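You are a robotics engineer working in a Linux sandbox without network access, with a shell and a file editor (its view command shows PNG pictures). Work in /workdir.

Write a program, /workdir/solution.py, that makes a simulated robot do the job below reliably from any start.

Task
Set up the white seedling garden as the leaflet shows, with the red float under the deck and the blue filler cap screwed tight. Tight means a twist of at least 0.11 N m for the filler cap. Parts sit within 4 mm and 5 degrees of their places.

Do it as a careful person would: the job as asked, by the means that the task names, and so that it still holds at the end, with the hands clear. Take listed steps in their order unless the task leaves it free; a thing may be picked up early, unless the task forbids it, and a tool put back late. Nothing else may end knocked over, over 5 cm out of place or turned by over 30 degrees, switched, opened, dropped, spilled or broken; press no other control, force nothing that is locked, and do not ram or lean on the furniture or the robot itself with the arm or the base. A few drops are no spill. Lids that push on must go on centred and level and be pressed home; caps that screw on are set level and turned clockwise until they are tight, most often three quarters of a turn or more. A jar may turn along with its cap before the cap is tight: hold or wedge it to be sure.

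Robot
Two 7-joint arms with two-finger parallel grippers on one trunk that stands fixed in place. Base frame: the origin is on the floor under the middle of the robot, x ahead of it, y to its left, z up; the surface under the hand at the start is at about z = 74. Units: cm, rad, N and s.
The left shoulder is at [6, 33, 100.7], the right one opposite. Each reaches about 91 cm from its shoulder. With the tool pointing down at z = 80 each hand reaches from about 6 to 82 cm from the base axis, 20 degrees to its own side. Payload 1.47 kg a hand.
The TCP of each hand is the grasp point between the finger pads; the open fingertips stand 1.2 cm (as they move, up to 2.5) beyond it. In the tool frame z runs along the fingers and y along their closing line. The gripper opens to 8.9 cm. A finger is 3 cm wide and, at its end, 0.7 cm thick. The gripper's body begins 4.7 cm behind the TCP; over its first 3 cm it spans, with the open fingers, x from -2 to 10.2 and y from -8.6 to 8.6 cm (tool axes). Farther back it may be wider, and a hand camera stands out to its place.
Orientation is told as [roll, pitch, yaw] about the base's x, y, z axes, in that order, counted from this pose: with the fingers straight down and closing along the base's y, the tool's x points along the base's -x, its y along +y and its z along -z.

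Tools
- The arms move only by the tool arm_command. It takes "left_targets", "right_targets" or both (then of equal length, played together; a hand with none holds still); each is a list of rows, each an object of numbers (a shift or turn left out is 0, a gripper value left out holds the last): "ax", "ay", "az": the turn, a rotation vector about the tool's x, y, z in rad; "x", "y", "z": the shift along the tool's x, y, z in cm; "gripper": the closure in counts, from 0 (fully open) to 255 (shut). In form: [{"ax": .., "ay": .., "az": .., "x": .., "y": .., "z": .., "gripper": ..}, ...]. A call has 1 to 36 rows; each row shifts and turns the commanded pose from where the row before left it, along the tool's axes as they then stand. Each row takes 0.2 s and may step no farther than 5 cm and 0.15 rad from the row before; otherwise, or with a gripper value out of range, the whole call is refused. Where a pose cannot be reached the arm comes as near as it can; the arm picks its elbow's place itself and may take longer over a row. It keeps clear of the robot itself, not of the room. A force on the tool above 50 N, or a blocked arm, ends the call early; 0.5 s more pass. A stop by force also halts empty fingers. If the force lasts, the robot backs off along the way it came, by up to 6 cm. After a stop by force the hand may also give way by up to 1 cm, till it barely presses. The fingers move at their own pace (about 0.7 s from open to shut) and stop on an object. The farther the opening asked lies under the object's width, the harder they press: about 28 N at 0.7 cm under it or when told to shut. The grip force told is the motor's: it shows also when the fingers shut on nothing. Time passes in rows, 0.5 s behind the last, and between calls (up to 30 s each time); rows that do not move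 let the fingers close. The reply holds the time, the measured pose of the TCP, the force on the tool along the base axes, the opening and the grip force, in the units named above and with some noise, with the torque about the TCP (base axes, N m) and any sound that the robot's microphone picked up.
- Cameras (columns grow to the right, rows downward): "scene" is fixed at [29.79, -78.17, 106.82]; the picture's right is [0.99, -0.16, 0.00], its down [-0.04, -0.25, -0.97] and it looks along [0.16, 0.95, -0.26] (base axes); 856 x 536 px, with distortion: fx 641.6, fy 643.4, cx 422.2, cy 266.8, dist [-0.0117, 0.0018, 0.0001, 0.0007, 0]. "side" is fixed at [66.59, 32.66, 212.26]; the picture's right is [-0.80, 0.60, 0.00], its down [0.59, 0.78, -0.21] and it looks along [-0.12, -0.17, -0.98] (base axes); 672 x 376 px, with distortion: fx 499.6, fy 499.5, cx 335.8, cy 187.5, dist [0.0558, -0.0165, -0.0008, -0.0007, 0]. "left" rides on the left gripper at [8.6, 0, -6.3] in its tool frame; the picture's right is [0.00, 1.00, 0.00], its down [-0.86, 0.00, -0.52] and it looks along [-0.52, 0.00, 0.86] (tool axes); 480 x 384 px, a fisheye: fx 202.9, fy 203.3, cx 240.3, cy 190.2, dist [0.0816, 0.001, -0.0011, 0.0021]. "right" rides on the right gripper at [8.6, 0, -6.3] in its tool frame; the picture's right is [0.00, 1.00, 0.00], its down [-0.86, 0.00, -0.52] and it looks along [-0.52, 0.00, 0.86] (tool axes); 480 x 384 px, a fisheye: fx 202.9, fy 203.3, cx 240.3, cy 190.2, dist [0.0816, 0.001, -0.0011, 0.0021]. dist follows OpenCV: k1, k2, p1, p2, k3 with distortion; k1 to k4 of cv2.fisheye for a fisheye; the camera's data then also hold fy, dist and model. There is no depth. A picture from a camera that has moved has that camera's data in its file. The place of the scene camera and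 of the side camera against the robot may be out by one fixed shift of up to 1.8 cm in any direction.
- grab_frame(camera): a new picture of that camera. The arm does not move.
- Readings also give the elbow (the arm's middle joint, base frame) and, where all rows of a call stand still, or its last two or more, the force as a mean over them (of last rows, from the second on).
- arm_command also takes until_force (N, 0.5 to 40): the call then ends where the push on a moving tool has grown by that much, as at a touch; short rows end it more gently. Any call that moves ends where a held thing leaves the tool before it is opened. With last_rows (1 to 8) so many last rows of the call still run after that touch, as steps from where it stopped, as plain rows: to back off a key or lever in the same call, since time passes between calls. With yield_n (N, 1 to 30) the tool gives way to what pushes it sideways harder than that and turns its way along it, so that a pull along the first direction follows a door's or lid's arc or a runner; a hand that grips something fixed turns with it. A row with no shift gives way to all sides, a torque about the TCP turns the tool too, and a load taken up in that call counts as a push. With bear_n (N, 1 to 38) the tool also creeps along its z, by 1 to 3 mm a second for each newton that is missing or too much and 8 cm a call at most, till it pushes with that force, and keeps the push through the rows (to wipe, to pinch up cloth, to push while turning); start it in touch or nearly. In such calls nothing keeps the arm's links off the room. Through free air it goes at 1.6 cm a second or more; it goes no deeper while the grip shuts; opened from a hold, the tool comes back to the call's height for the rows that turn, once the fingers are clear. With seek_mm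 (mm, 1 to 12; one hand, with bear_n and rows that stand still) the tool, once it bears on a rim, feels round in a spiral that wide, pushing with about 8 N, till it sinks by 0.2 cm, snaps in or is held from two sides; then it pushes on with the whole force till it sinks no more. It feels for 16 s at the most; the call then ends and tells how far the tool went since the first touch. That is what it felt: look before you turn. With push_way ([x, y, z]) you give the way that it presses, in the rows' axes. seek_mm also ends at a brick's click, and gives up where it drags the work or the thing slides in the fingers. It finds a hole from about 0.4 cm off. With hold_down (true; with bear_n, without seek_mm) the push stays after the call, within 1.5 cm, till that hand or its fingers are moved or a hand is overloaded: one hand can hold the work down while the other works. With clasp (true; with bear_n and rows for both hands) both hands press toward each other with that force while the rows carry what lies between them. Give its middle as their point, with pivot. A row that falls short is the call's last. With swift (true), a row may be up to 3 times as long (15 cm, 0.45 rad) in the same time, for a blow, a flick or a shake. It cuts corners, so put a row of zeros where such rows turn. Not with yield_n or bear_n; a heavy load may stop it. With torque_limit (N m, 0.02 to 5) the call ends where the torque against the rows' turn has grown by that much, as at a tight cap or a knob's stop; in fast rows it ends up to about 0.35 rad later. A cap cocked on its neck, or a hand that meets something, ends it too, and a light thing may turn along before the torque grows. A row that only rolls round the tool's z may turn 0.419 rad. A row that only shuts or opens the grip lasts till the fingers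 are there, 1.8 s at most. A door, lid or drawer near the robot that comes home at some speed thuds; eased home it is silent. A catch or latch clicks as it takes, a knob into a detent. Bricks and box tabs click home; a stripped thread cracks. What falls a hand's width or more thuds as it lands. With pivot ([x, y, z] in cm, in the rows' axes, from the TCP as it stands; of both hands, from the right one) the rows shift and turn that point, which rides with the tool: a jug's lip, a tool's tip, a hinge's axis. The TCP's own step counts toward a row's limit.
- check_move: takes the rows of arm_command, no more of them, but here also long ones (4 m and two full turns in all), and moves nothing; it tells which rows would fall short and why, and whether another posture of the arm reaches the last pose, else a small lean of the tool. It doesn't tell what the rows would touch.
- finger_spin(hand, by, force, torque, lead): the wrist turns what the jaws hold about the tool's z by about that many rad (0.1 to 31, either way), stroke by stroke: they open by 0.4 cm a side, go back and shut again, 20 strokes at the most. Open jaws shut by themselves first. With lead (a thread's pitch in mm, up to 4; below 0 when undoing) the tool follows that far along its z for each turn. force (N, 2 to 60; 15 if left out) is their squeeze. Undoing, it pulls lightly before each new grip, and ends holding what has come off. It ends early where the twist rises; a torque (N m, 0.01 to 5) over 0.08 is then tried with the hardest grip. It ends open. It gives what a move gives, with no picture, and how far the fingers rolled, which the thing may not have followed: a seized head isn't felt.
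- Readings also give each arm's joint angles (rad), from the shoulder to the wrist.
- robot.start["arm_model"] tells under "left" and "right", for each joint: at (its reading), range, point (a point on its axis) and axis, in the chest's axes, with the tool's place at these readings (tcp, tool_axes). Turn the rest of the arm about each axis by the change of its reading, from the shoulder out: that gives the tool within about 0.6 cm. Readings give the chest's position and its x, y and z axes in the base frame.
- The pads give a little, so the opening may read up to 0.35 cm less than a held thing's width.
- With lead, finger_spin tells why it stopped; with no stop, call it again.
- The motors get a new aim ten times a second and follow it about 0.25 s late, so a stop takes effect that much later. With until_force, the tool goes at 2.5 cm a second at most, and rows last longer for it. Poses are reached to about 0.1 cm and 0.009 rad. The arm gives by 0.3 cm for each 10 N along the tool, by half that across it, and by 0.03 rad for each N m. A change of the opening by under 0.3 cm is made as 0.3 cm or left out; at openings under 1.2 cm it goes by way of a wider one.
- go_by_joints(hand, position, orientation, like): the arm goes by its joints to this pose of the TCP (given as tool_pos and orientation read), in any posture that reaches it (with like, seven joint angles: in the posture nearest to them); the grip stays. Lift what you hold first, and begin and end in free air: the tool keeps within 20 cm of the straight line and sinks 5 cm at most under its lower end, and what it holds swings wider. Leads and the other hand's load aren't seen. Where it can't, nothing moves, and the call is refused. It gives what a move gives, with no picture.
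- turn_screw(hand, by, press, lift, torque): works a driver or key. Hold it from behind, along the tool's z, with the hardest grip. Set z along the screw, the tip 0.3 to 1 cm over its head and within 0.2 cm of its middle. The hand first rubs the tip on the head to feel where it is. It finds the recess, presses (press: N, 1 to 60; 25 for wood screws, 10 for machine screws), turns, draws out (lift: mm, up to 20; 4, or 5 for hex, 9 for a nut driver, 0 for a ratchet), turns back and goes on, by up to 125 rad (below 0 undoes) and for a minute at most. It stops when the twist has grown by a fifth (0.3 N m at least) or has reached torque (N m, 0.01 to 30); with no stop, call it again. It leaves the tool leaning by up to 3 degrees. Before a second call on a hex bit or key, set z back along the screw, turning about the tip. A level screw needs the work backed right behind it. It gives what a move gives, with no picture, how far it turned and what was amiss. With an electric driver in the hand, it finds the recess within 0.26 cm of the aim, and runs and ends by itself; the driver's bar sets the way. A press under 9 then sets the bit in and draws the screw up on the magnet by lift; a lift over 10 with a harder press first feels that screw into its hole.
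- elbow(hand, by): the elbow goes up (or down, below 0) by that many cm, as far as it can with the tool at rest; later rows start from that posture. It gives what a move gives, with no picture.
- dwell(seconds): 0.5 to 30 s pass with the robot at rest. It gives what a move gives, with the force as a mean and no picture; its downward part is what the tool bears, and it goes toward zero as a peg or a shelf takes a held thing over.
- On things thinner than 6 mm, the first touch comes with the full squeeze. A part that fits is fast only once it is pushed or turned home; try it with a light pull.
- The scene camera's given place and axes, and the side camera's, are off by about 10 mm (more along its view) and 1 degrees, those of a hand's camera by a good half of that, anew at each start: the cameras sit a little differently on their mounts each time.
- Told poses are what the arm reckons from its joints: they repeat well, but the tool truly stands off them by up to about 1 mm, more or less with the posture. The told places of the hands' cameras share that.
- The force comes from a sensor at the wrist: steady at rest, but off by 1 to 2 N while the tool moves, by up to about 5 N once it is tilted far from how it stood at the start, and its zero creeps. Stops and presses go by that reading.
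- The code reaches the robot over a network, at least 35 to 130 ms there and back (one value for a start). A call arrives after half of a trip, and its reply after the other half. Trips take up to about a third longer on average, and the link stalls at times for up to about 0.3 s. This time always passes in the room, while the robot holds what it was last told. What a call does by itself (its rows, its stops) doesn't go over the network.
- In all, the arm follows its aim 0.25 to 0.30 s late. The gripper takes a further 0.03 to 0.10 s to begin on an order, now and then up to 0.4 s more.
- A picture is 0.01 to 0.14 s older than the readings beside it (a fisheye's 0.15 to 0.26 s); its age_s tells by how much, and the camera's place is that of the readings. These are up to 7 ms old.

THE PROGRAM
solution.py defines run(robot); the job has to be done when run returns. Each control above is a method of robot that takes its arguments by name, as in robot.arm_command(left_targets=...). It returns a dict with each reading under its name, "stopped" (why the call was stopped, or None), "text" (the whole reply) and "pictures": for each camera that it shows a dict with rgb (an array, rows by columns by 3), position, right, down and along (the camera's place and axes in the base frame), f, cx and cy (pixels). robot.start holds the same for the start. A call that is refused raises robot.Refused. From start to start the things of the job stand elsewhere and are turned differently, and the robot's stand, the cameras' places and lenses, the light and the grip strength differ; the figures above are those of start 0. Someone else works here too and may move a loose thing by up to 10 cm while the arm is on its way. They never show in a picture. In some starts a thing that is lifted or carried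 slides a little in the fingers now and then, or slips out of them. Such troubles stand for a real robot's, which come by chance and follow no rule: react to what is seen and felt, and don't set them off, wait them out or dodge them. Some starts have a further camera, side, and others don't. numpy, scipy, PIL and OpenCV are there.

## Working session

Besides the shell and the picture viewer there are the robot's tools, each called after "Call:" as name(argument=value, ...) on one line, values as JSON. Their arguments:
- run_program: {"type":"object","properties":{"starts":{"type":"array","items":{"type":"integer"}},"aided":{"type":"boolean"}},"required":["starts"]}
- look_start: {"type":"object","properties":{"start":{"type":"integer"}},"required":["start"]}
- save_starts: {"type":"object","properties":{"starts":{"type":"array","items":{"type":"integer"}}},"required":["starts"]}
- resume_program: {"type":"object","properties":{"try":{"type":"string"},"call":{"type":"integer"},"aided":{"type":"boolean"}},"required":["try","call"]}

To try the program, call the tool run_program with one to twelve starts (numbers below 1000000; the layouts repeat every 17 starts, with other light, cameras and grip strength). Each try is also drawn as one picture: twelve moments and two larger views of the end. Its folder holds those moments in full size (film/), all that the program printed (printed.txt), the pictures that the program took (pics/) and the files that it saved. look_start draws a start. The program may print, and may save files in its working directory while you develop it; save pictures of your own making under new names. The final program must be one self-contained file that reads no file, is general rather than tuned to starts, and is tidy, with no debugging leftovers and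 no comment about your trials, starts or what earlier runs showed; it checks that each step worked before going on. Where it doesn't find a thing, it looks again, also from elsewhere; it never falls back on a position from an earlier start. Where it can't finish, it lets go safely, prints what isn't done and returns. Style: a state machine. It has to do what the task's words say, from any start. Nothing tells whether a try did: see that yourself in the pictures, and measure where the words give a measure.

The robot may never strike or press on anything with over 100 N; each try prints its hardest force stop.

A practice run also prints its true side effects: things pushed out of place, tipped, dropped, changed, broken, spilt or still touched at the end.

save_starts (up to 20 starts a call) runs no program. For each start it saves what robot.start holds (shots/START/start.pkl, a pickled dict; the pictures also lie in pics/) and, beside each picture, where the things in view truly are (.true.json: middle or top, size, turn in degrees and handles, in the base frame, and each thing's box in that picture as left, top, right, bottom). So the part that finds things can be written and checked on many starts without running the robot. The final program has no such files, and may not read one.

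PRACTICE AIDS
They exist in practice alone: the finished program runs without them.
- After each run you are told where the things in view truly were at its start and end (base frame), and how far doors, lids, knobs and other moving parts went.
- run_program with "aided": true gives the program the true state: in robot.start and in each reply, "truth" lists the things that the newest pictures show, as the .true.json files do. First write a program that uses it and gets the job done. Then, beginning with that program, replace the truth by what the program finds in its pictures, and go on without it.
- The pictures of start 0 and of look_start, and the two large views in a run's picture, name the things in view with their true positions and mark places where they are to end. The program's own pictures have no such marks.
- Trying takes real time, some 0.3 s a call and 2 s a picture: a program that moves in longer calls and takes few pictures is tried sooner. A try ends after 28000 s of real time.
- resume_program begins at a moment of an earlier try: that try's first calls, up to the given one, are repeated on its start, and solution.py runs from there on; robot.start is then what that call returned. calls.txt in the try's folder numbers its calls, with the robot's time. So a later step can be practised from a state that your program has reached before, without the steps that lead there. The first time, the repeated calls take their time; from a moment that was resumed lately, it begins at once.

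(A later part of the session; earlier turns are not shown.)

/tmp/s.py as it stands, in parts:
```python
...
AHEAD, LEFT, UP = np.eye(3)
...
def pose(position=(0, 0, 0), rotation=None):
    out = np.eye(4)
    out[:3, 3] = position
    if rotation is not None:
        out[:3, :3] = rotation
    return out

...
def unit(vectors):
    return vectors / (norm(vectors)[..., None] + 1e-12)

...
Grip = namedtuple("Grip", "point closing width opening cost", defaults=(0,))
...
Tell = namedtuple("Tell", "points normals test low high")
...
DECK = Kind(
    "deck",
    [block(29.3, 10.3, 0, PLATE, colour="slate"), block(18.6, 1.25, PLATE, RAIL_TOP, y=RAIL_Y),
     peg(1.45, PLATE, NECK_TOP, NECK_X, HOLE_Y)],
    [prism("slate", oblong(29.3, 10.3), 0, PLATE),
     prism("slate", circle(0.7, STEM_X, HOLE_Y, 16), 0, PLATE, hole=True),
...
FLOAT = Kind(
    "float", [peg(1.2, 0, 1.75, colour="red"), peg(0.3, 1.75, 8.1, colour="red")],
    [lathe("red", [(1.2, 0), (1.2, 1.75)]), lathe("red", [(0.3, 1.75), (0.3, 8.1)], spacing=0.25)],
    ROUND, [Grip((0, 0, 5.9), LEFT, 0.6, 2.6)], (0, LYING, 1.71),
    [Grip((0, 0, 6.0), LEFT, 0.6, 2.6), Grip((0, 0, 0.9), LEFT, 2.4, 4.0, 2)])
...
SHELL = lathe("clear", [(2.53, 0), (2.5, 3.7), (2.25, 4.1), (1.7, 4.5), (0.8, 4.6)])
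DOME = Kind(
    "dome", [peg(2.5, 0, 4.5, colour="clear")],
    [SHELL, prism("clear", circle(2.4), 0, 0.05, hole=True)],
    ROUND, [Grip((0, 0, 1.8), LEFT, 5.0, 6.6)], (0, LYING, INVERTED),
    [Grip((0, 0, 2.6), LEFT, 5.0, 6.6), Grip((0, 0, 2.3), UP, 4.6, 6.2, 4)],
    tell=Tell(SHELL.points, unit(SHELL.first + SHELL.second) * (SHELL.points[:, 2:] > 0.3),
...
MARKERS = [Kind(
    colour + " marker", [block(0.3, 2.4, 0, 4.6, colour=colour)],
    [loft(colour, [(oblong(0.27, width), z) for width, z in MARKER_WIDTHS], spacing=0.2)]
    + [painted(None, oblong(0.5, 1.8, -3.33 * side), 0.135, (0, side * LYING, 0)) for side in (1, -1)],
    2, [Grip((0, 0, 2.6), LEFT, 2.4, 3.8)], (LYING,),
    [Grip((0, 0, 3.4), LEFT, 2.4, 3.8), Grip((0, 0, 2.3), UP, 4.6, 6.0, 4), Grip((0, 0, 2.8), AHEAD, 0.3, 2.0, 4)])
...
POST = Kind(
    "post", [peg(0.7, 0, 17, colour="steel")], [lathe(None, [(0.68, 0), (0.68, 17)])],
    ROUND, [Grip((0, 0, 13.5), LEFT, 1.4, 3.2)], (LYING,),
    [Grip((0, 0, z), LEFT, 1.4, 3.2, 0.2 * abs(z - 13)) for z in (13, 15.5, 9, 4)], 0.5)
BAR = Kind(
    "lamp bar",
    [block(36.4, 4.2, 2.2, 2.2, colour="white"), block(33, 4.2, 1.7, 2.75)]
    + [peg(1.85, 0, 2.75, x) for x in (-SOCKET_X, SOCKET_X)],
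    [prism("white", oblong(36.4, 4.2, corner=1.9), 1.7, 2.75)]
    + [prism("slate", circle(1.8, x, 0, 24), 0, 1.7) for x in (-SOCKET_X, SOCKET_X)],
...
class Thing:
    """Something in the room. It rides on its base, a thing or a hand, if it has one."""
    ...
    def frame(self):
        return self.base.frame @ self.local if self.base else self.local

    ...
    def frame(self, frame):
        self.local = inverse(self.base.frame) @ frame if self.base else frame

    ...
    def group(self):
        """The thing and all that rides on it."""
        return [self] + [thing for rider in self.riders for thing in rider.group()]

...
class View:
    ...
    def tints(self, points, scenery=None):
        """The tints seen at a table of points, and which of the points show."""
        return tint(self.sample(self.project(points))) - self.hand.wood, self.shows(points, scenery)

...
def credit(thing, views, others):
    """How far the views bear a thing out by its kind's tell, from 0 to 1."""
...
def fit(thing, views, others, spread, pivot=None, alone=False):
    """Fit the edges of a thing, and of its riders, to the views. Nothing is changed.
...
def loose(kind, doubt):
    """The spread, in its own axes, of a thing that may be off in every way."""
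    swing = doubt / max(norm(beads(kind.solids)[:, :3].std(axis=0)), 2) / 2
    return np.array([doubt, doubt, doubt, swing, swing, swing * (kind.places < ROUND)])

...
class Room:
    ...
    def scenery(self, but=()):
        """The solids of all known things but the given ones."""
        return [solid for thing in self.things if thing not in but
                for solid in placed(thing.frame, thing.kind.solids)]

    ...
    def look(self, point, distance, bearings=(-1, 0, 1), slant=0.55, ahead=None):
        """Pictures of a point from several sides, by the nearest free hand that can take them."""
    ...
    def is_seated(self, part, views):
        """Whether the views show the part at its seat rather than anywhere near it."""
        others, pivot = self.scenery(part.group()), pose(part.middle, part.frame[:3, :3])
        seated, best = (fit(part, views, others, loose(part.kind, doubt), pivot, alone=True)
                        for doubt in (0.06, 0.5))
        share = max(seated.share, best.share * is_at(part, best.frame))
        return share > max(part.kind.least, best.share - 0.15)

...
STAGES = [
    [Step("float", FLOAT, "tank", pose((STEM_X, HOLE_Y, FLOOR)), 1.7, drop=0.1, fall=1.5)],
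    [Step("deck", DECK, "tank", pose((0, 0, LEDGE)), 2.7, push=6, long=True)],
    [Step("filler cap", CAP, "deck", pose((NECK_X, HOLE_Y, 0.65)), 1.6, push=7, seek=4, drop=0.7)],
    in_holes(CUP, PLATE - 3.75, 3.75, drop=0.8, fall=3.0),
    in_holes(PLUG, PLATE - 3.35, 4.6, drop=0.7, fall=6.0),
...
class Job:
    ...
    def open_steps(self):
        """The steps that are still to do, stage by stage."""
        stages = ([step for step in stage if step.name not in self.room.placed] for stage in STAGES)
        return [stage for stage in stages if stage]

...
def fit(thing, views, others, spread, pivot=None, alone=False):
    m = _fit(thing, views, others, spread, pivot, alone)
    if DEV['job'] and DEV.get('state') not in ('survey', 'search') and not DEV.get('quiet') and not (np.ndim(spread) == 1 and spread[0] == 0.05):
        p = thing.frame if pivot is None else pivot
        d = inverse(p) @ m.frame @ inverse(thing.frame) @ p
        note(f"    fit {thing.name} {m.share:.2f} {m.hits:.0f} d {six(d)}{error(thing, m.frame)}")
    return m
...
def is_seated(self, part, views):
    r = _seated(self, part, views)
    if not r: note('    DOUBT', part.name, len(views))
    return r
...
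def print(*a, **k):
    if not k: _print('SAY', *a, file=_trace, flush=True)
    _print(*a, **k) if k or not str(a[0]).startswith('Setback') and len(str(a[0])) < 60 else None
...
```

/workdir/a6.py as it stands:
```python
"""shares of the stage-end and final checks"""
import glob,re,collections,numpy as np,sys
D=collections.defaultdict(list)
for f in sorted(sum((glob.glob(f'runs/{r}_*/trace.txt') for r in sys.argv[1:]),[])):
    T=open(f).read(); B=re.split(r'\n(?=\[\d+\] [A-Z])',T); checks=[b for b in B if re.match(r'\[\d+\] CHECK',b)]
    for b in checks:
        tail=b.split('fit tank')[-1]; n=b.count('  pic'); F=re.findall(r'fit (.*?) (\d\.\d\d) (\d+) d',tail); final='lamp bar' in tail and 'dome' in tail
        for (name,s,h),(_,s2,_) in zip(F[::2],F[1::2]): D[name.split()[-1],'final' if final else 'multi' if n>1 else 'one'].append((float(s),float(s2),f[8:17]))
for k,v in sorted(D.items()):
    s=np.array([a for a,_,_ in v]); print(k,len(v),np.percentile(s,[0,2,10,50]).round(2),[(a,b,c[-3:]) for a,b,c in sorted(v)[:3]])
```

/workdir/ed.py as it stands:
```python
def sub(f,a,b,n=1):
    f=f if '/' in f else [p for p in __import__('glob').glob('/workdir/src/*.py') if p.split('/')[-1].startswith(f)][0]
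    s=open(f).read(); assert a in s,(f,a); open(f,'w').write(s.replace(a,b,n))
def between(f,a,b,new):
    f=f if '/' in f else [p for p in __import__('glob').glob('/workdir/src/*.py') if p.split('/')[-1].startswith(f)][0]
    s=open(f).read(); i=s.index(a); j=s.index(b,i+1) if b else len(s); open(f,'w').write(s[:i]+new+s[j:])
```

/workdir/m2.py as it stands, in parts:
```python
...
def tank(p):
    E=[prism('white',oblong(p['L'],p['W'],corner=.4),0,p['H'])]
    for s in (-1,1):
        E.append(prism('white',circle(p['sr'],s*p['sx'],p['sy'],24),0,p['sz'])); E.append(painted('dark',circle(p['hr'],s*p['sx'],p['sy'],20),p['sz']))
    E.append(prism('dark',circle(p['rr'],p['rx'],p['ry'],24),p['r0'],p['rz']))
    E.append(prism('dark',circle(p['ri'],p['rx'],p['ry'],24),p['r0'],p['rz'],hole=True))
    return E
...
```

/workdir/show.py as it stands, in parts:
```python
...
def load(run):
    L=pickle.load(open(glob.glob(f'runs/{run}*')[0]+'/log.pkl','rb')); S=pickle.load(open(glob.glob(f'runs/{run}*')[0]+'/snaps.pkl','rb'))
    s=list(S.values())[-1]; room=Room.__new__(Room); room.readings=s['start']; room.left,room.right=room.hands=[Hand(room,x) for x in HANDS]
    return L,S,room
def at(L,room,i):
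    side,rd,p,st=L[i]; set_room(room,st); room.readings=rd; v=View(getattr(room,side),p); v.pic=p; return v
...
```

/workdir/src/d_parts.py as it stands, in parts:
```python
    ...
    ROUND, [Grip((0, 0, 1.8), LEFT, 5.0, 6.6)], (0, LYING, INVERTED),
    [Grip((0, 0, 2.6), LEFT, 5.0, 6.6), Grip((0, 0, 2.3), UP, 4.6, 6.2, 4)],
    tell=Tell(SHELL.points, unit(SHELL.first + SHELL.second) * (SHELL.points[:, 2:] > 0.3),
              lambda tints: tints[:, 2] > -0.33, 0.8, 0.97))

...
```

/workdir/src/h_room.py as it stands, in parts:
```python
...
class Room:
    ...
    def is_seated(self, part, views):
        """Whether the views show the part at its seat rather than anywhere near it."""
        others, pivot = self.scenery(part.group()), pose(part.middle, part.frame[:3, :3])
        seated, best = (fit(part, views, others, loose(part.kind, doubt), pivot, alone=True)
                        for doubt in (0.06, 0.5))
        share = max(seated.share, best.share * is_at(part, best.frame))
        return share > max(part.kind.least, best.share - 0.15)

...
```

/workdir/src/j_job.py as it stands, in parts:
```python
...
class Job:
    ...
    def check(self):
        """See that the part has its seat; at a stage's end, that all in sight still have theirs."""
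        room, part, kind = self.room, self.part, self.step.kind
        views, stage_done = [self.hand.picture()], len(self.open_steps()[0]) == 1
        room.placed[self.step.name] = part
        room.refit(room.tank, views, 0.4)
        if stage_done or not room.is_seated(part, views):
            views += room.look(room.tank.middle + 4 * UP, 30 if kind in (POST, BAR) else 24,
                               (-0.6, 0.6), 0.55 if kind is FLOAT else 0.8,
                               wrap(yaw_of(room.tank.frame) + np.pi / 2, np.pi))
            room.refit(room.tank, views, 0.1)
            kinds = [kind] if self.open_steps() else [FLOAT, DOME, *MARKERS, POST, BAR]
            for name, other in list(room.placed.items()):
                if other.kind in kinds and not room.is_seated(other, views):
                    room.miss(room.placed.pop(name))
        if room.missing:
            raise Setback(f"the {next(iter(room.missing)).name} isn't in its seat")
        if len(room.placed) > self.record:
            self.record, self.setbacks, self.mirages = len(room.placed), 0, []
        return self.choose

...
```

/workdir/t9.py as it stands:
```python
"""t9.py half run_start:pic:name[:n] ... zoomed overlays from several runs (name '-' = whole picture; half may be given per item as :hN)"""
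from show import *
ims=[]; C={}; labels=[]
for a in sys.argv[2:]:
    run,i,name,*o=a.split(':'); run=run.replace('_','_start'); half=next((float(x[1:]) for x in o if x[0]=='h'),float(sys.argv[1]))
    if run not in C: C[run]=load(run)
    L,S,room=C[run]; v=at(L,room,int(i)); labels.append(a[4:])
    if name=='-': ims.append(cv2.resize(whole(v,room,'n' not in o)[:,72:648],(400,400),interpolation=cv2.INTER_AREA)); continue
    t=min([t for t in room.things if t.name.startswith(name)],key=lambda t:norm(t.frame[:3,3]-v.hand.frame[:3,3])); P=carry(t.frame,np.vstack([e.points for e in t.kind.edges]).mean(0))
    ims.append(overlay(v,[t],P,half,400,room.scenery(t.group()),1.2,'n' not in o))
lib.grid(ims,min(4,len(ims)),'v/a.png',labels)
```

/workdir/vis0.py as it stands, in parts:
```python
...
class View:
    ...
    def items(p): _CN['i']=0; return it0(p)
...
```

```bash
cd /workdir && python3 t9.py 14 039_146:157:-:n 039_146:158:-:n 039_145:157:-:n 039_146:156:-:n 2>&1 | tail -3; python3 a6.py 032 039
```

```text
('bar', 'final') 24 [0.37 0.4  0.44 0.5 ] [(0.37, 0.38, '148'), (0.43, 0.43, '114'), (0.44, 0.44, '118')]
('cap', 'multi') 24 [0.87 0.87 0.88 0.92] [(0.87, 0.88, '152'), (0.88, 0.88, '119'), (0.88, 0.89, '145')]
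('cup', 'multi') 89 [0.63 0.66 0.69 0.74] [(0.63, 0.64, '159'), (0.65, 0.65, '145'), (0.66, 0.66, '160')]
('cup', 'one') 37 [0.58 0.59 0.62 0.66] [(0.58, 0.6, '116'), (0.6, 0.67, '161'), (0.61, 0.61, '150')]
('deck', 'multi') 24 [0.72 0.74 0.76 0.86] [(0.72, 0.73, '148'), (0.76, 0.76, '119'), (0.76, 0.76, '159')]
('dome', 'final') 72 [0.36 0.43 0.55 0.66] [(0.36, 0.36, '146'), (0.43, 0.38, '146'), (0.43, 0.46, '146')]
('dome', 'multi') 78 [0.54 0.58 0.6  0.66] [(0.54, 0.6, '145'), (0.57, 0.6, '113'), (0.58, 0.58, '113')]
('dome', 'one') 45 [0.57 0.62 0.65 0.71] [(0.57, 0.67, '160'), (0.63, 0.72, '114'), (0.63, 0.73, '117')]
('float', 'final') 24 [0.64 0.64 0.67 0.74] [(0.64, 0.73, '120'), (0.65, 0.83, '150'), (0.67, 0.74, '114')]
('float', 'multi') 24 [0.83 0.83 0.84 0.87] [(0.83, 0.83, '159'), (0.84, 0.84, '148'), (0.84, 0.85, '113')]
('marker', 'final') 72 [0.58 0.6  0.68 0.76] [(0.58, 0.59, '148'), (0.58, 0.65, '148'), (0.63, 0.63, '148')]
('marker', 'multi') 24 [0.8  0.82 0.84 0.87] [(0.8, 0.81, '119'), (0.84, 0.84, '114'), (0.84, 0.84, '148')]
('marker', 'one') 48 [0.69 0.71 0.76 0.85] [(0.69, 0.62, '114'), (0.71, 0.76, '116'), (0.72, 0.77, '114')]
('plug', 'multi') 77 [0.56 0.58 0.62 0.68] [(0.56, 0.6, '116'), (0.58, 0.58, '116'), (0.58, 0.6, '159')]
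('plug', 'one') 45 [0.45 0.46 0.51 0.63] [(0.45, 0.54, '113'), (0.46, 0.56, '159'), (0.47, 0.6, '124')]
('post', 'final') 48 [0.68 0.71 0.76 0.83] [(0.68, 0.71, '150'), (0.71, 0.73, '118'), (0.72, 0.73, '151')]
('post', 'multi') 48 [0.58 0.63 0.68 0.75] [(0.58, 0.6, '123'), (0.63, 0.64, '148'), (0.64, 0.74, '159')]
('post', 'one') 24 [0.53 0.55 0.6  0.72] [(0.53, 0.62, '148'), (0.58, 0.64, '151'), (0.59, 0.7, '113')]
```

View /workdir/v/a.png

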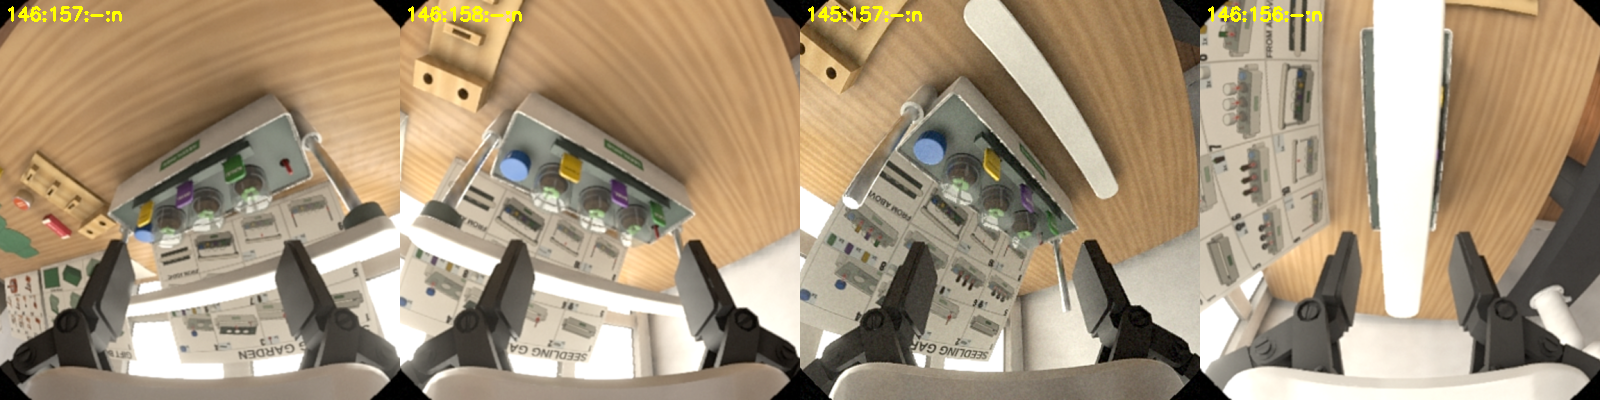

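```bash
cd /workdir && cat show.py | head -40; cat a4.py
```

```text
"""show.py RUN pic:thing[:half] ... -> v/a.png; thing index/name in the room state of the NEXT picture (after the fits)"""
from off import *
_o=open; exec(open('dev/log.py').read().split("_view_init =")[0].replace("open('trace.txt', 'w')","sys.stdout"))
def load(run):
    L=pickle.load(open(glob.glob(f'runs/{run}*')[0]+'/log.pkl','rb')); S=pickle.load(open(glob.glob(f'runs/{run}*')[0]+'/snaps.pkl','rb'))
    s=list(S.values())[-1]; room=Room.__new__(Room); room.readings=s['start']; room.left,room.right=room.hands=[Hand(room,x) for x in HANDS]
    return L,S,room
def at(L,room,i):
    side,rd,p,st=L[i]; set_room(room,st); room.readings=rd; v=View(getattr(room,side),p); v.pic=p; return v
def whole(v,room,dots=True,gain=1.3,scale=1.5):
    im=cv2.resize((255*np.clip(v.pic['rgb']*gain/255,0,1)**.8).astype(np.uint8),None,fx=scale,fy=scale,interpolation=cv2.INTER_CUBIC); B=opaque(room.scenery())
    for t in room.things if dots else []:
        if t.kind.edges:
            for u in (v.project(visible_edges(t,v,B,True)[0])+.5)*scale-.5: cv2.circle(im,(int(u[0]*16),int(u[1]*16)),10,(255,0,255),-1,cv2.LINE_AA,4)
    return im
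if __name__=='__main__':
    L,S,room=load(sys.argv[1]); ims=[]
    for a in sys.argv[2:]:
        i=int(a.strip('n')); ims.append(whole(at(L,room,i),room,'n' not in a))
    lib.grid(ims,2 if len(ims)<5 else 3,'v/a.png',sys.argv[2:])
from z1 import *
run,P=sys.argv[1].split(':'); run=run.replace('_','_start'); L,S,room=load(run); ims=[]
for pic,name,ok,mid,lean,e in pins(run):
    if pic!=int(P): continue
    views=[at(L,room,i) for i in range(pic-5,pic+1)]; views=views[3:]+views[:3]
    t=Thing(KINDS[name],resting(KINDS[name],lean,74)); t.frame=pose(mid-t.middle)@t.frame
    ok2=room.pin_down(t,views); m=fit(t,views,room.scenery(),standing(.05)); h=Hull(t.kind,views,room.scenery(),t.middle)
    print(ok2,t.middle,m.share,m.count,h.fill(t.frame),h.admits(t))
    ims+=[overlay(v,[t],t.middle,5,260,room.scenery(),1.4,True) for v in views]
lib.grid(ims,6,'v/a.png',['']*len(ims))
```

```bash
cd /workdir && cat > a7.py <<'E'
"""final dome checks: share with and without the tell"""
from show import *
import glob
for d in sorted(glob.glob('runs/039_*')+glob.glob('runs/032_*')):
    T=open(d+'/trace.txt').read()
    import re
    B=[b for b in re.split(r'\n(?=\[\d+\] [A-Z])',T) if re.match(r'\[\d+\] CHECK',b) and 'lamp bar' in b and 'dome' in b]
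    if not B: continue
    pics=[int(x) for x in re.findall(r'pic (\d+)',B[0])]
    L,S,room=load(d[5:]); views=[at(L,room,i) for i in pics]
    out=[]
    for t in room.things:
        if t.kind is DOME:
            o=room.scenery(t.group()); m=fit(t,views,o,loose(DOME,.06),pose(t.middle,t.frame[:3,:3]),alone=True); c=credit(t,views,o)
            out.append(f'{m.share:.2f}/{c:.2f}')
    print(d[5:17],*out)
E
python3 a7.py
```

```text
032_start113 0.65/1.00 0.60/1.00 0.59/1.00
032_start114 0.56/1.00 0.64/1.00 0.67/1.00
032_start115 0.64/1.00 0.56/1.00 0.65/1.00
032_start116 0.66/0.93 0.62/0.97 0.59/0.89
032_start117 0.71/1.00 0.77/1.00 0.67/1.00
032_start118 0.73/1.00 0.62/1.00 0.69/1.00
032_start119 0.76/1.00 0.75/1.00 0.74/1.00
032_start120 0.69/1.00 0.68/1.00 0.66/1.00
032_start121 0.68/1.00 0.63/1.00 0.67/1.00
032_start122 0.70/1.00 0.69/1.00 0.65/1.00
032_start123 0.68/1.00 0.68/1.00 0.64/1.00
032_start124 0.63/1.00 0.68/1.00 0.68/1.00
039_start145 0.71/0.98 0.53/0.81 0.75/1.00
039_start146 0.44/0.72 0.47/0.71 0.38/0.58
039_start147 0.57/0.84 0.53/0.83 0.61/0.90
039_start148 0.57/1.00 0.61/1.00 0.67/1.00
039_start149 0.65/1.00 0.67/1.00 0.65/1.00
039_start150 0.77/1.00 0.72/1.00 0.68/0.98
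039_start151 0.70/1.00 0.63/0.93 0.62/0.92
039_start152 0.59/0.91 0.62/0.88 0.59/0.89
039_start159 0.61/1.00 0.53/1.00 0.53/1.00
039_start160 0.56/0.74 0.51/0.73 0.48/0.63
039_start161 0.67/1.00 0.66/1.00 0.69/1.00
039_start162 0.68/0.96 0.73/1.00 0.59/0.91
```

```bash
cd /workdir && cat > a8.py <<'E'
"""share of a part that is NOT at its seat, on the stage-end views of the stage before"""
from show import *
import glob,re,collections
D=collections.defaultdict(list)
for d in sorted(glob.glob('runs/039_*')+glob.glob('runs/032_*')):
    T=open(d+'/trace.txt').read()
    B=[b for b in re.split(r'\n(?=\[\d+\] [A-Z])',T) if re.match(r'\[\d+\] CHECK',b) and b.count('  pic')>1]
    L,S,room=load(d[5:])
    for prev,stage in (('filler','x'),('fit cap',3),('fit net cup',4),('fit plug',5),('fit dome',6),('marker',7),('fit post',8)):
        bs=[b for b in B if prev in b and 'lamp bar' not in b]
        if not bs: continue
        pics=[int(x) for x in re.findall(r'pic (\d+)',bs[-1])]; views=[at(L,room,i) for i in pics]
        deck=[t for t in room.things if t.kind is DECK][0]
        for st in STAGES[stage]:
            t=Thing(st.kind,(deck if st.base=='deck' else room.tank).frame@st.seat)
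            o=room.scenery(); m=fit(t,views,o,loose(st.kind,.06),pose(t.middle,t.frame[:3,:3]),alone=True); c=credit(t,views,o) if st.kind.tell else 1
            D[st.kind.name.split()[-1]].append((m.share,m.share/max(c,.01),c))
for k,v in D.items():
    v=np.array(v); print(k,len(v),'share',np.percentile(v[:,0],[50,90,100]),'raw',np.percentile(v[v[:,2]>.05,1],[50,90,100]) if (v[:,2]>.05).any() else '','credit',np.percentile(v[:,2],[50,90,100]))
E
python3 a8.py
```

```text
cup 72 share [0.07 0.12 0.17] raw [0.07 0.12 0.17] credit [1. 1. 1.]
plug 72 share [0. 0. 0.] raw  credit [0. 0. 0.]
dome 72 share [0.11 0.22 0.3 ] raw [0.46 0.59 1.23] credit [0.26 0.46 0.65]
marker 72 share [0.13 0.19 0.23] raw [0.13 0.19 0.23] credit [1. 1. 1.]
post 48 share [0.19 0.26 0.38] raw [0.19 0.26 0.38] credit [1. 1. 1.]
bar 24 share [0.1  0.13 0.13] raw [0.1  0.13 0.13] credit [1. 1. 1.]
```

```bash
cd /workdir && python3 - <<'E'
from ed import *
sub('j','''        """See that the part has its seat; at a stage's end, that all in sight still have theirs."""''','''        """See that the part has its seat; at a stage's end, that all in sight still have theirs.

        The domes get their last check before the lamp bar shades them.
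        """''')
sub('j','''            views += room.look(room.tank.middle + 4 * UP, 30 if kind in (POST, BAR) else 24,
''','''            tall = kind in (POST, BAR)
            views += room.look(room.tank.middle + 4 * UP, 30 if tall else 24,
''')
sub('j','''            kinds = [kind] if self.open_steps() else [FLOAT, DOME, *MARKERS, POST, BAR]
''','''            kinds = [FLOAT, *MARKERS, POST, DOME if kind is POST else BAR] if tall else [kind]
''')
E
cat > a9.py <<'E'
"""is_seated on the posts' stage-end views"""
from show import *
import glob,re,collections
D=collections.defaultdict(list)
for d in sorted(glob.glob('runs/039_*')+glob.glob('runs/032_*')):
    T=open(d+'/trace.txt').read()
    B=[b for b in re.split(r'\n(?=\[\d+\] [A-Z])',T) if re.match(r'\[\d+\] CHECK',b) and b.count('  pic')>1 and 'fit post' in b and 'lamp bar' not in b]
    L,S,room=load(d[5:])
    pics=[int(x) for x in re.findall(r'pic (\d+)',B[-1])]; views=[at(L,room,i) for i in pics]
    for t in room.things:
        if t.kind in [FLOAT,DOME,*MARKERS]:
            o=room.scenery(t.group()); m,b=(fit(t,views,o,loose(t.kind,x),pose(t.middle,t.frame[:3,:3]),alone=True) for x in (.06,.5))
            D[t.name.split()[-1]].append((m.share,b.share-m.share,room.is_seated(t,views)))
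for k,v in D.items():
    v=np.array(v); print(k,len(v),'share',np.percentile(v[:,0],[0,10,50]),'gain',np.percentile(v[:,1],[50,90,100]),v[:,2].all())
E
python3 a9.py; cat z1.py | head -20; grep -h -B2 "PIN dome True" runs/03[3-9]_*/trace.txt | cut -c1-130 | awk '/best/{s=s" "$3} /PIN/{print s, $0; s=""}' | cut -c1-140
```

```text
marker 72 share [0.72 0.79 0.85] gain [0.   0.02 0.07] True
float 24 share [0.56 0.64 0.72] gain [0.02 0.06 0.08] True
dome 72 share [0.45 0.58 0.68] gain [0.02 0.04 0.08] True
from show import *
import re,time
TRUE = {'tank': ('tank', 3.5), 'deck': ('deck', 1.1), 'float': ('float', 4.1), 'net cup': ('cup', 2.5), 'plug': ('plug', 2.6), 'dome': ('dome', 2.3), 'post': ('post', 8.5), 'marker': ('marker', 2.3)}
def pins(run):
    pic=0
    for l in open(f'runs/{run}/trace.txt'):
        if l.startswith('  pic'): pic=int(l.split()[1])
        m=re.match(r'    PIN (.*) (True|False) \[(.*?)\] lean (\S+)(.*)',l)
        if m: yield pic,m[1],m[2],np.array(m[3].split(),float),float(m[4]),m[5]
if __name__=='__main__':
  ims=[];labels=[]
  for run in sys.argv[1:]:
    run=run.replace('_','_start'); L,S,room=load(run)
    for pic,name,ok,mid,lean,e in pins(run):
        views=[at(L,room,i) for i in range(pic-5,pic+1)]; views=views[3:]+views[:3]
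        t=Thing(KINDS[name],resting(KINDS[name],lean,74)); t.frame=pose(mid-t.middle)@t.frame; DEV['truth']=L[pic][2]['truth']
        t0=time.time(); ok2=room.pin_down(t,views); m=fit(t,views,room.scenery(),standing(.05))
        T=DEV['truth'] or []; k=TRUE.get(name if 'marker' not in name else 'marker'); e2=min([t.middle-x['centre'] for x in T if k and k[0] in x['name']] or [np.zeros(3)],key=norm)
        print(run[-3:],pic,name,ok,mid,lean,'->',ok2,t.middle,f'lean {lean_of(t.frame):.2f} share {m.share:.2f} n {m.count} free {room.is_free(t,-.3)}',e2.round(1),f'{time.time()-t0:.0f}s')
        if ok2: ims.append(overlay(views[1],[t],t.middle,4,300,room.scenery(),1.2,True)); labels.append(f'{run[-3:]}:{pic}')
 0.75 0.74     PIN dome True [74.9  27.56 76.25] lean 0.00  e [ 0.1 -0.   0. ]
 0.50 0.51     PIN dome True [64.07  5.91 82.93] lean 1.57 
 0.58 0.57     PIN dome True [65.15 -7.97 82.93] lean 1.57 
 0.47 0.54     PIN dome True [ 66.33 -26.56  82.93] lean 1.57 
 0.59 0.55     PIN dome True [64.25 -6.65 82.93] lean 1.57 
 0.53 0.54     PIN dome True [68.49 -4.22 82.93] lean 1.57 
 0.58 0.49     PIN dome True [ 75.39 -24.94  85.3 ] lean 1.89 
```

```bash
cd /workdir && sed -i 's/^            D\[t.name/            if t.kind is DOME and m.share<.58: print(d[5:17],pics,round(m.share,2),m.count,round(credit(t,views,o),2))\n            D[t.name/' a9.py && python3 a9.py; grep -h -B2 "PIN dome" runs/02[5-9]_*/trace.txt runs/03[0-8]_*/trace.txt | cut -c1-130 | awk '/best/{s=s" "$3} /PIN/{print s, $0; s=""}' | cut -c1-140
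```

```text
032_start114 [142, 143, 144] 0.55 248 1.0
039_start145 [155, 156, 157] 0.57 254 0.84
039_start146 [146, 147, 148] 0.55 245 0.81
039_start146 [146, 147, 148] 0.5 213 0.75
039_start146 [146, 147, 148] 0.45 216 0.71
039_start148 [144, 145, 146] 0.58 249 1.0
039_start152 [133, 134, 135] 0.51 271 0.76
039_start152 [133, 134, 135] 0.54 264 0.83
marker 72 share [0.72 0.79 0.85] gain [0.   0.02 0.07] True
float 24 share [0.56 0.64 0.72] gain [0.02 0.06 0.08] True
dome 72 share [0.45 0.58 0.68] gain [0.02 0.04 0.08] True
 0.76 0.76     PIN dome True [67.84 -1.16 82.65] lean 0.00  e [ 0.   0.1 -0.4]
 0.61 0.69     PIN dome True [58.79 -0.86 83.18] lean 1.57  e [-0.2 -0.1 -0.2]
 0.38 0.45     PIN dome False [ 71.18 -60.93  76.35] lean 3.14 
 0.68 0.69     PIN dome True [58.86 -0.6  83.18] lean 1.57  e [-0.1  0.1 -0.2]
 0.45 0.47     PIN dome False [ 71.71 -61.14  76.35] lean 3.14 
 0.62 0.74     PIN dome True [57.83 -0.19 82.94] lean 0.12  e [-0.6  0.3 -0.1]
 0.78 0.78     PIN dome True [81.68 40.37 76.25] lean 0.00  e [-0.1  0.   0. ]
 0.49 0.47     PIN dome False [ 66.44 -14.39  83.18] lean 1.57 
 0.69 0.69     PIN dome True [52.79 32.79 76.35] lean 3.14  e [-0.1  0.   0. ]
 0.74 0.74     PIN dome True [40.26 -4.52 76.78] lean 1.57  e [-0.1 -0.   0. ]
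 0.77 0.80     PIN dome True [42.35 -5.76 76.25] lean 0.00  e [-0.2 -0.   0. ]
 0.73 0.74     PIN dome True [52.59 29.97 76.25] lean 0.00 
 0.78 0.75     PIN dome True [68.36 22.94 76.25] lean 0.00 
 0.75 0.74     PIN dome True [74.9  27.56 76.25] lean 0.00  e [ 0.1 -0.   0. ]
```

```bash
cd /workdir && python3 - <<'E'
from ed import *
sub('h','''        """Whether the views show the part at its seat rather than anywhere near it."""''','''        """Whether the views show the part at its seat rather than anywhere near it.

        A single view has to show it more plainly than several.
        """''')
sub('h','''        return share > max(part.kind.least, best.share - 0.15)''','''        return share > max(part.kind.least * (0.75 if views[1:] else 1), best.share - 0.15)''')
sub('d','''Grip((0, 0, 2.3), UP, 4.6, 6.2, 4)],
    tell=Tell(SHELL.points, unit(SHELL.first + SHELL.second) * (SHELL.points[:, 2:] > 0.3),
              lambda tints: tints[:, 2] > -0.33, 0.8, 0.97))''','''Grip((0, 0, 2.3), UP, 4.6, 6.2, 4)], 0.45,
    Tell(SHELL.points, unit(SHELL.first + SHELL.second) * (SHELL.points[:, 2:] > 0.3),
         lambda tints: tints[:, 2] > -0.33, 0.8, 0.97))''')
E
grep -n "^\[\|SAY" runs/039_*151*/trace.txt | sed -n 1,45p | cut -c1-150
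```

```text
3:[0] SURVEY t=0
47:[46] CHOOSE t=74
48:[46] APPROACH t=74 float [ 82.12 -31.18] right tilt 0.30
53:[50] GRASP t=92
64:[60] CARRY t=103
70:[65] AIM t=109
79:[71] SEAT t=117
81:[72] RELEASE t=120 off [  0.03   0.01   0.12   0.25   0.01 -90.14]
84:[74] CHECK t=122
95:[83] CHOOSE t=137
96:[83] APPROACH t=137 deck [ 43.42 -13.37] right tilt 0.15
106:[93] GRASP t=154
117:[103] CARRY t=166
123:[108] AIM t=172
132:[114] SEAT t=177
136:[117] RELEASE t=184 off [-0.01  0.06  0.06 -0.01 -0.08  0.03]
139:[119] CHECK t=186
150:[128] CHOOSE t=201
151:[128] APPROACH t=201 filler cap [ 42.45 -33.4 ] right tilt 0.00
156:[132] GRASP t=206
167:[142] CARRY t=218
173:[147] AIM t=224
182:[153] SEAT t=229
187:[156] TIGHTEN t=236 off [  0.16  -0.16   0.69  -0.16  -0.   135.18]
388:[385] RELEASE t=496 off [  0.09   0.     0.1    0.     0.   141.12]
391:[387] CHECK t=498
402:[396] CHOOSE t=514
403:[396] APPROACH t=514 net cup at the cap's end [39.89 26.  ] left tilt 0.45
409:[401] GRASP t=523
420:[411] CARRY t=535
427:[417] AIM t=544
438:[423] SEAT t=549
440:[424] RELEASE t=555 off [   0.      0.06    0.86    0.17   -0.14 -134.79]
443:[426] CHECK t=557
448:[428] CHOOSE t=558
449:[428] APPROACH t=558 net cup in the middle [57.73 22.84] left tilt 0.30
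454:[432] GRASP t=565
465:[442] CARRY t=576
470:[446] AIM t=581
481:[452] SEAT t=587
483:[453] RELEASE t=591 off [  -0.05   -0.07    0.83    0.05    0.33 -120.06]
486:[455] CHECK t=594
502:[464] CHOOSE t=608
503:[464] APPROACH t=608 net cup at the float's end [69.51 16.39] left tilt 0.15
508:[468] GRASP t=613
```

```bash
cd /workdir && sed -n '187,215p;370,388p' runs/039_*151*/trace.txt | cut -c1-190; for f in runs/039_*/trace.txt runs/032_*/trace.txt; do awk -v f=${f:5:12} '/TIGHTEN/{t=1;n=0} t&&/torque_limit/{n++} /RELEASE/&&t{printf "%s:%d ",f,n;t=0}' $f; done
```

```text
[156] TIGHTEN t=236 off [  0.16  -0.16   0.69  -0.16  -0.   135.18]
  arm {'torque_limit': 0.15,'bear_n': 6} [69.72,-20.19,84.49] m[ 0.02 -0.03 -0.01] F [-4.4,-1.4,6.8] T [0.01,0.12,0.02] w 3.56 g 21.9 el -28.0 1.0s 
  arm  [69.72,-20.18,84.49] m[0.   0.01 0.  ] F [-1.0,-0.6,1.7] T [0.03,0.0,0.0] w 3.56 g 22.1 el -28.0 0.9s 
  arm  [69.73,-20.18,84.39] m[ 0.01  0.   -0.1 ] F [0.1,-0.3,-0.3] T [0.04,0.02,-0.01] w 4.28 g 0.0 el -28.0 1.0s 
  arm  [69.9,-20.02,83.82] m[-0.    0.05 -0.11] F [-0.2,-0.4,-0.2] T [0.05,-0.02,0.0] w 4.28 g 0.2 el -27.91 1.0s 
  arm  [69.82,-20.06,83.77] m[-0.08  0.01 -0.16] F [0.0,-0.3,-0.2] T [0.05,0.01,0.0] w 4.28 g 0.1 el -28.8 1.4s 
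  arm  [69.97,-20.05,84.0] m[0.07 0.02 0.07] F [-0.1,-0.3,-0.2] T [0.04,-0.01,-0.01] w 4.28 g 0.0 el -28.69 0.8s 
  arm  [69.9,-19.98,84.01] m[-0.    0.09  0.08] F [-2.4,0.7,0.4] T [0.09,0.04,-0.01] w 3.56 g 21.9 el -28.69 1.1s 
  arm {'torque_limit': 0.15,'bear_n': 6} [70.0,-20.05,83.99] m[0.1  0.02 0.06] F [-3.2,-0.7,5.3] T [0.15,0.26,0.01] w 3.56 g 21.7 el -27.7 1.7s 
  arm  [70.0,-20.05,83.99] m[0. 0. 0.] F [-0.9,0.0,1.9] T [0.05,0.05,0.0] w 3.56 g 21.8 el -27.7 0.8s 
  arm  [69.99,-20.07,83.88] m[-0.01 -0.02 -0.11] F [-0.2,-0.1,-0.1] T [0.01,-0.03,0.0] w 4.28 g 0.0 el -27.71 1.0s 
  arm  [69.9,-20.14,83.76] m[-0.   -0.07 -0.17] F [0.0,-0.1,-0.2] T [0.01,0.01,0.0] w 4.28 g 0.1 el -27.72 0.9s 
  arm  [69.9,-20.05,83.87] m[-0.    0.02 -0.06] F [0.2,-0.3,-0.5] T [0.04,0.02,-0.01] w 4.28 g 0.1 el -28.49 1.4s 
  arm  [69.9,-20.05,83.85] m[-0.    0.02 -0.08] F [0.0,-0.4,-0.5] T [0.05,0.0,-0.01] w 4.28 g 0.1 el -28.5 0.8s 
  arm  [69.89,-20.03,83.86] m[-0.01  0.04 -0.07] F [-0.4,0.0,-0.3] T [0.06,0.06,0.01] w 3.56 g 21.6 el -28.5 1.3s 
  arm {'torque_limit': 0.15,'bear_n': 6} [69.95,-20.09,83.83] m[ 0.05 -0.02 -0.1 ] F [-4.3,-0.8,6.6] T [0.02,0.16,0.02] w 3.56 g 21.4 el -27.51 1.7s 
  arm  [69.95,-20.09,83.84] m[0.   0.   0.01] F [-1.0,-0.2,1.7] T [0.04,0.04,0.01] w 3.56 g 22.0 el -27.5 0.8s 
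  arm  [69.94,-20.09,83.71] m[-0.01  0.   -0.13] F [-0.2,0.0,-0.2] T [0.0,-0.01,0.0] w 4.37 g 0.0 el -27.49 1.2s 
  arm  [69.84,-20.03,83.83] m[-0.06  0.04 -0.1 ] F [-0.2,-0.1,-0.3] T [0.01,-0.01,0.0] w 4.37 g 0.1 el -27.41 0.8s 
  arm  [69.9,-20.16,83.89] m[-0.   -0.09 -0.04] F [0.2,-0.1,-0.4] T [-0.01,0.03,-0.01] w 4.37 g 0.2 el -28.3 1.5s 
  arm  [69.9,-20.12,83.85] m[-0.   -0.05 -0.08] F [0.0,-0.4,-0.3] T [0.04,0.0,0.0] w 4.37 g 0.0 el -28.3 0.8s 
  arm  [69.88,-20.11,83.85] m[-0.02 -0.04 -0.08] F [0.2,-0.2,-0.3] T [0.03,0.04,0.0] w 3.56 g 22.0 el -28.3 1.1s 
  arm {'torque_limit': 0.15,'bear_n': 6} [69.92,-20.16,83.83] m[ 0.02 -0.09 -0.1 ] F [-3.7,-1.0,6.6] T [0.0,0.15,0.03] w 3.56 g 22.2 el -27.3 1.7s 
  arm  [69.87,-20.15,83.83] m[-0.05  0.01  0.  ] F [0.6,-1.0,1.3] T [0.02,0.03,-0.01] w 3.56 g 21.8 el -27.29 0.8s 
  arm  [69.85,-20.13,83.74] m[-0.02  0.02 -0.09] F [-0.2,-0.4,-0.5] T [0.05,-0.03,0.0] w 4.28 g 0.1 el -27.3 1.0s 
  arm  [69.9,-20.05,83.82] m[-0.    0.02 -0.11] F [0.1,-0.4,-0.5] T [0.06,0.02,0.0] w 4.28 g 0.0 el -27.3 0.8s 
  arm  [69.92,-20.07,83.87] m[ 0.02  0.   -0.06] F [0.0,0.0,-1.0] T [-0.01,0.01,0.01] w 4.28 g 0.0 el -28.09 1.5s 
  arm  [69.9,-20.03,83.87] m[-0.    0.04 -0.06] F [0.0,-0.1,-0.7] T [0.01,0.01,0.0] w 4.28 g 0.1 el -28.09 0.8s 
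  arm  [69.92,-20.01,83.88] m[ 0.02  0.06 -0.05] F [-0.3,0.1,-0.4] T [0.02,0.04,0.02] w 3.56 g 22.3 el -28.09 1.6s 
  arm {'torque_limit': 0.15,'bear_n': 6} [69.91,-20.14,83.92] m[ 0.01 -0.07 -0.01] F [-4.9,-1.3,7.0] T [-0.09,-0.08,0.0] w 3.56 g 21.9 el -24.99 1.6s 
  arm  [69.86,-20.12,83.93] m[-0.05  0.02  0.01] F [0.6,-1.2,1.2] T [0.02,-0.07,-0.03] w 3.56 g 21.8 el -24.99 0.9s 
  arm  [69.86,-20.12,83.81] m[ 0.    0.   -0.12] F [-0.5,-0.3,-0.1] T [0.03,-0.06,-0.02] w 4.28 g 0.1 el -24.99 1.0s 
  arm  [69.87,-20.13,83.79] m[-0.03 -0.06 -0.14] F [-0.3,-0.4,-0.2] T [0.04,-0.04,-0.01] w 4.28 g 0.0 el -25.11 0.8s 
  arm  [69.94,-20.12,83.86] m[ 0.04 -0.05 -0.07] F [-0.3,-0.7,-0.6] T [0.08,-0.03,-0.02] w 4.28 g 0.1 el -25.91 1.6s 
  arm  [69.93,-20.05,83.9] m[ 0.03  0.02 -0.03] F [-0.4,-0.4,-0.3] T [0.04,-0.05,-0.02] w 4.28 g 0.0 el -25.91 0.9s 
  arm  [69.94,-20.06,83.82] m[ 0.04  0.01 -0.11] F [-0.5,-0.4,0.0] T [0.05,-0.06,0.0] w 3.56 g 21.3 el -25.91 1.8s 
  arm {'torque_limit': 0.15,'bear_n': 6} [69.99,-20.06,83.8] m[ 0.09  0.01 -0.13] F [-2.2,0.2,5.6] T [0.01,0.08,0.09] w 3.56 g 21.3 el -25.01 1.7s 
  arm  [69.99,-20.06,83.8] m[0. 0. 0.] F [-1.2,-0.3,2.2] T [0.05,-0.02,0.06] w 3.56 g 22.0 el -25.01 0.8s 
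  arm  [69.95,-20.1,83.67] m[-0.04 -0.04 -0.13] F [-0.3,-0.4,-0.2] T [0.04,-0.03,-0.01] w 4.28 g 0.1 el -25.01 1.0s 
  arm  [69.78,-20.12,83.83] m[-0.12 -0.05 -0.1 ] F [-0.2,-0.5,-0.4] T [0.05,-0.01,-0.03] w 4.28 g 0.1 el -25.01 0.8s 
  arm  [69.84,-20.16,83.91] m[-0.06 -0.09 -0.02] F [-0.4,-0.5,-0.2] T [0.06,-0.05,-0.02] w 4.28 g 0.0 el -25.9 1.5s 
  arm  [69.84,-20.16,83.91] m[-0.06 -0.09 -0.02] F [-0.4,-0.5,-0.1] T [0.06,-0.05,-0.01] w 4.28 g 0.0 el -25.78 0.8s 
  arm  [69.84,-20.17,83.92] m[-0.06 -0.1  -0.01] F [-0.7,-0.7,0.3] T [0.05,-0.04,-0.02] w 3.56 g 21.8 el -25.9 1.1s 
  arm {'torque_limit': 0.15,'bear_n': 6} [69.89,-20.17,83.91] m[-0.01 -0.1  -0.02] F [-0.3,-0.1,0.2] T [0.04,-0.05,-0.18] w 3.56 g 21.8 el -25.5 1.3s stopped in row 3 ): the torque grew by t
  arm {'bear_n': 6} [69.92,-20.16,83.88] m[ 0.04  0.01 -0.03] F [-4.3,-1.8,7.3] T [0.03,0.06,0.19] w 3.56 g 22.0 el -25.4 1.2s 
  dwell [-4.3, -1.9, 7.3] [0.05, 0.08, 0.19]
  arm  [69.91,-20.16,83.88] m[-0.01  0.    0.  ] F [-1.5,-1.0,2.0] T [0.04,-0.05,0.16] w 3.56 g 21.9 el -25.4 0.8s 
[385] RELEASE t=496 off [  0.09   0.     0.1    0.     0.   141.12]
039_start145:6 039_start146:6 039_start147:5 039_start148:5 039_start149:6 039_start150:6 039_start151:29 039_start152:15 039_start159:6 039_start160:5 039_start161:6 039_start162:6 032_start113:5 032_start114:5 032_start115:6 032_start116:6 032_start117:29 032_start118:14 032_start119:5 032_start120:24 032_start121:5 032_start122:5 032_start123:5 032_start124:5 
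```

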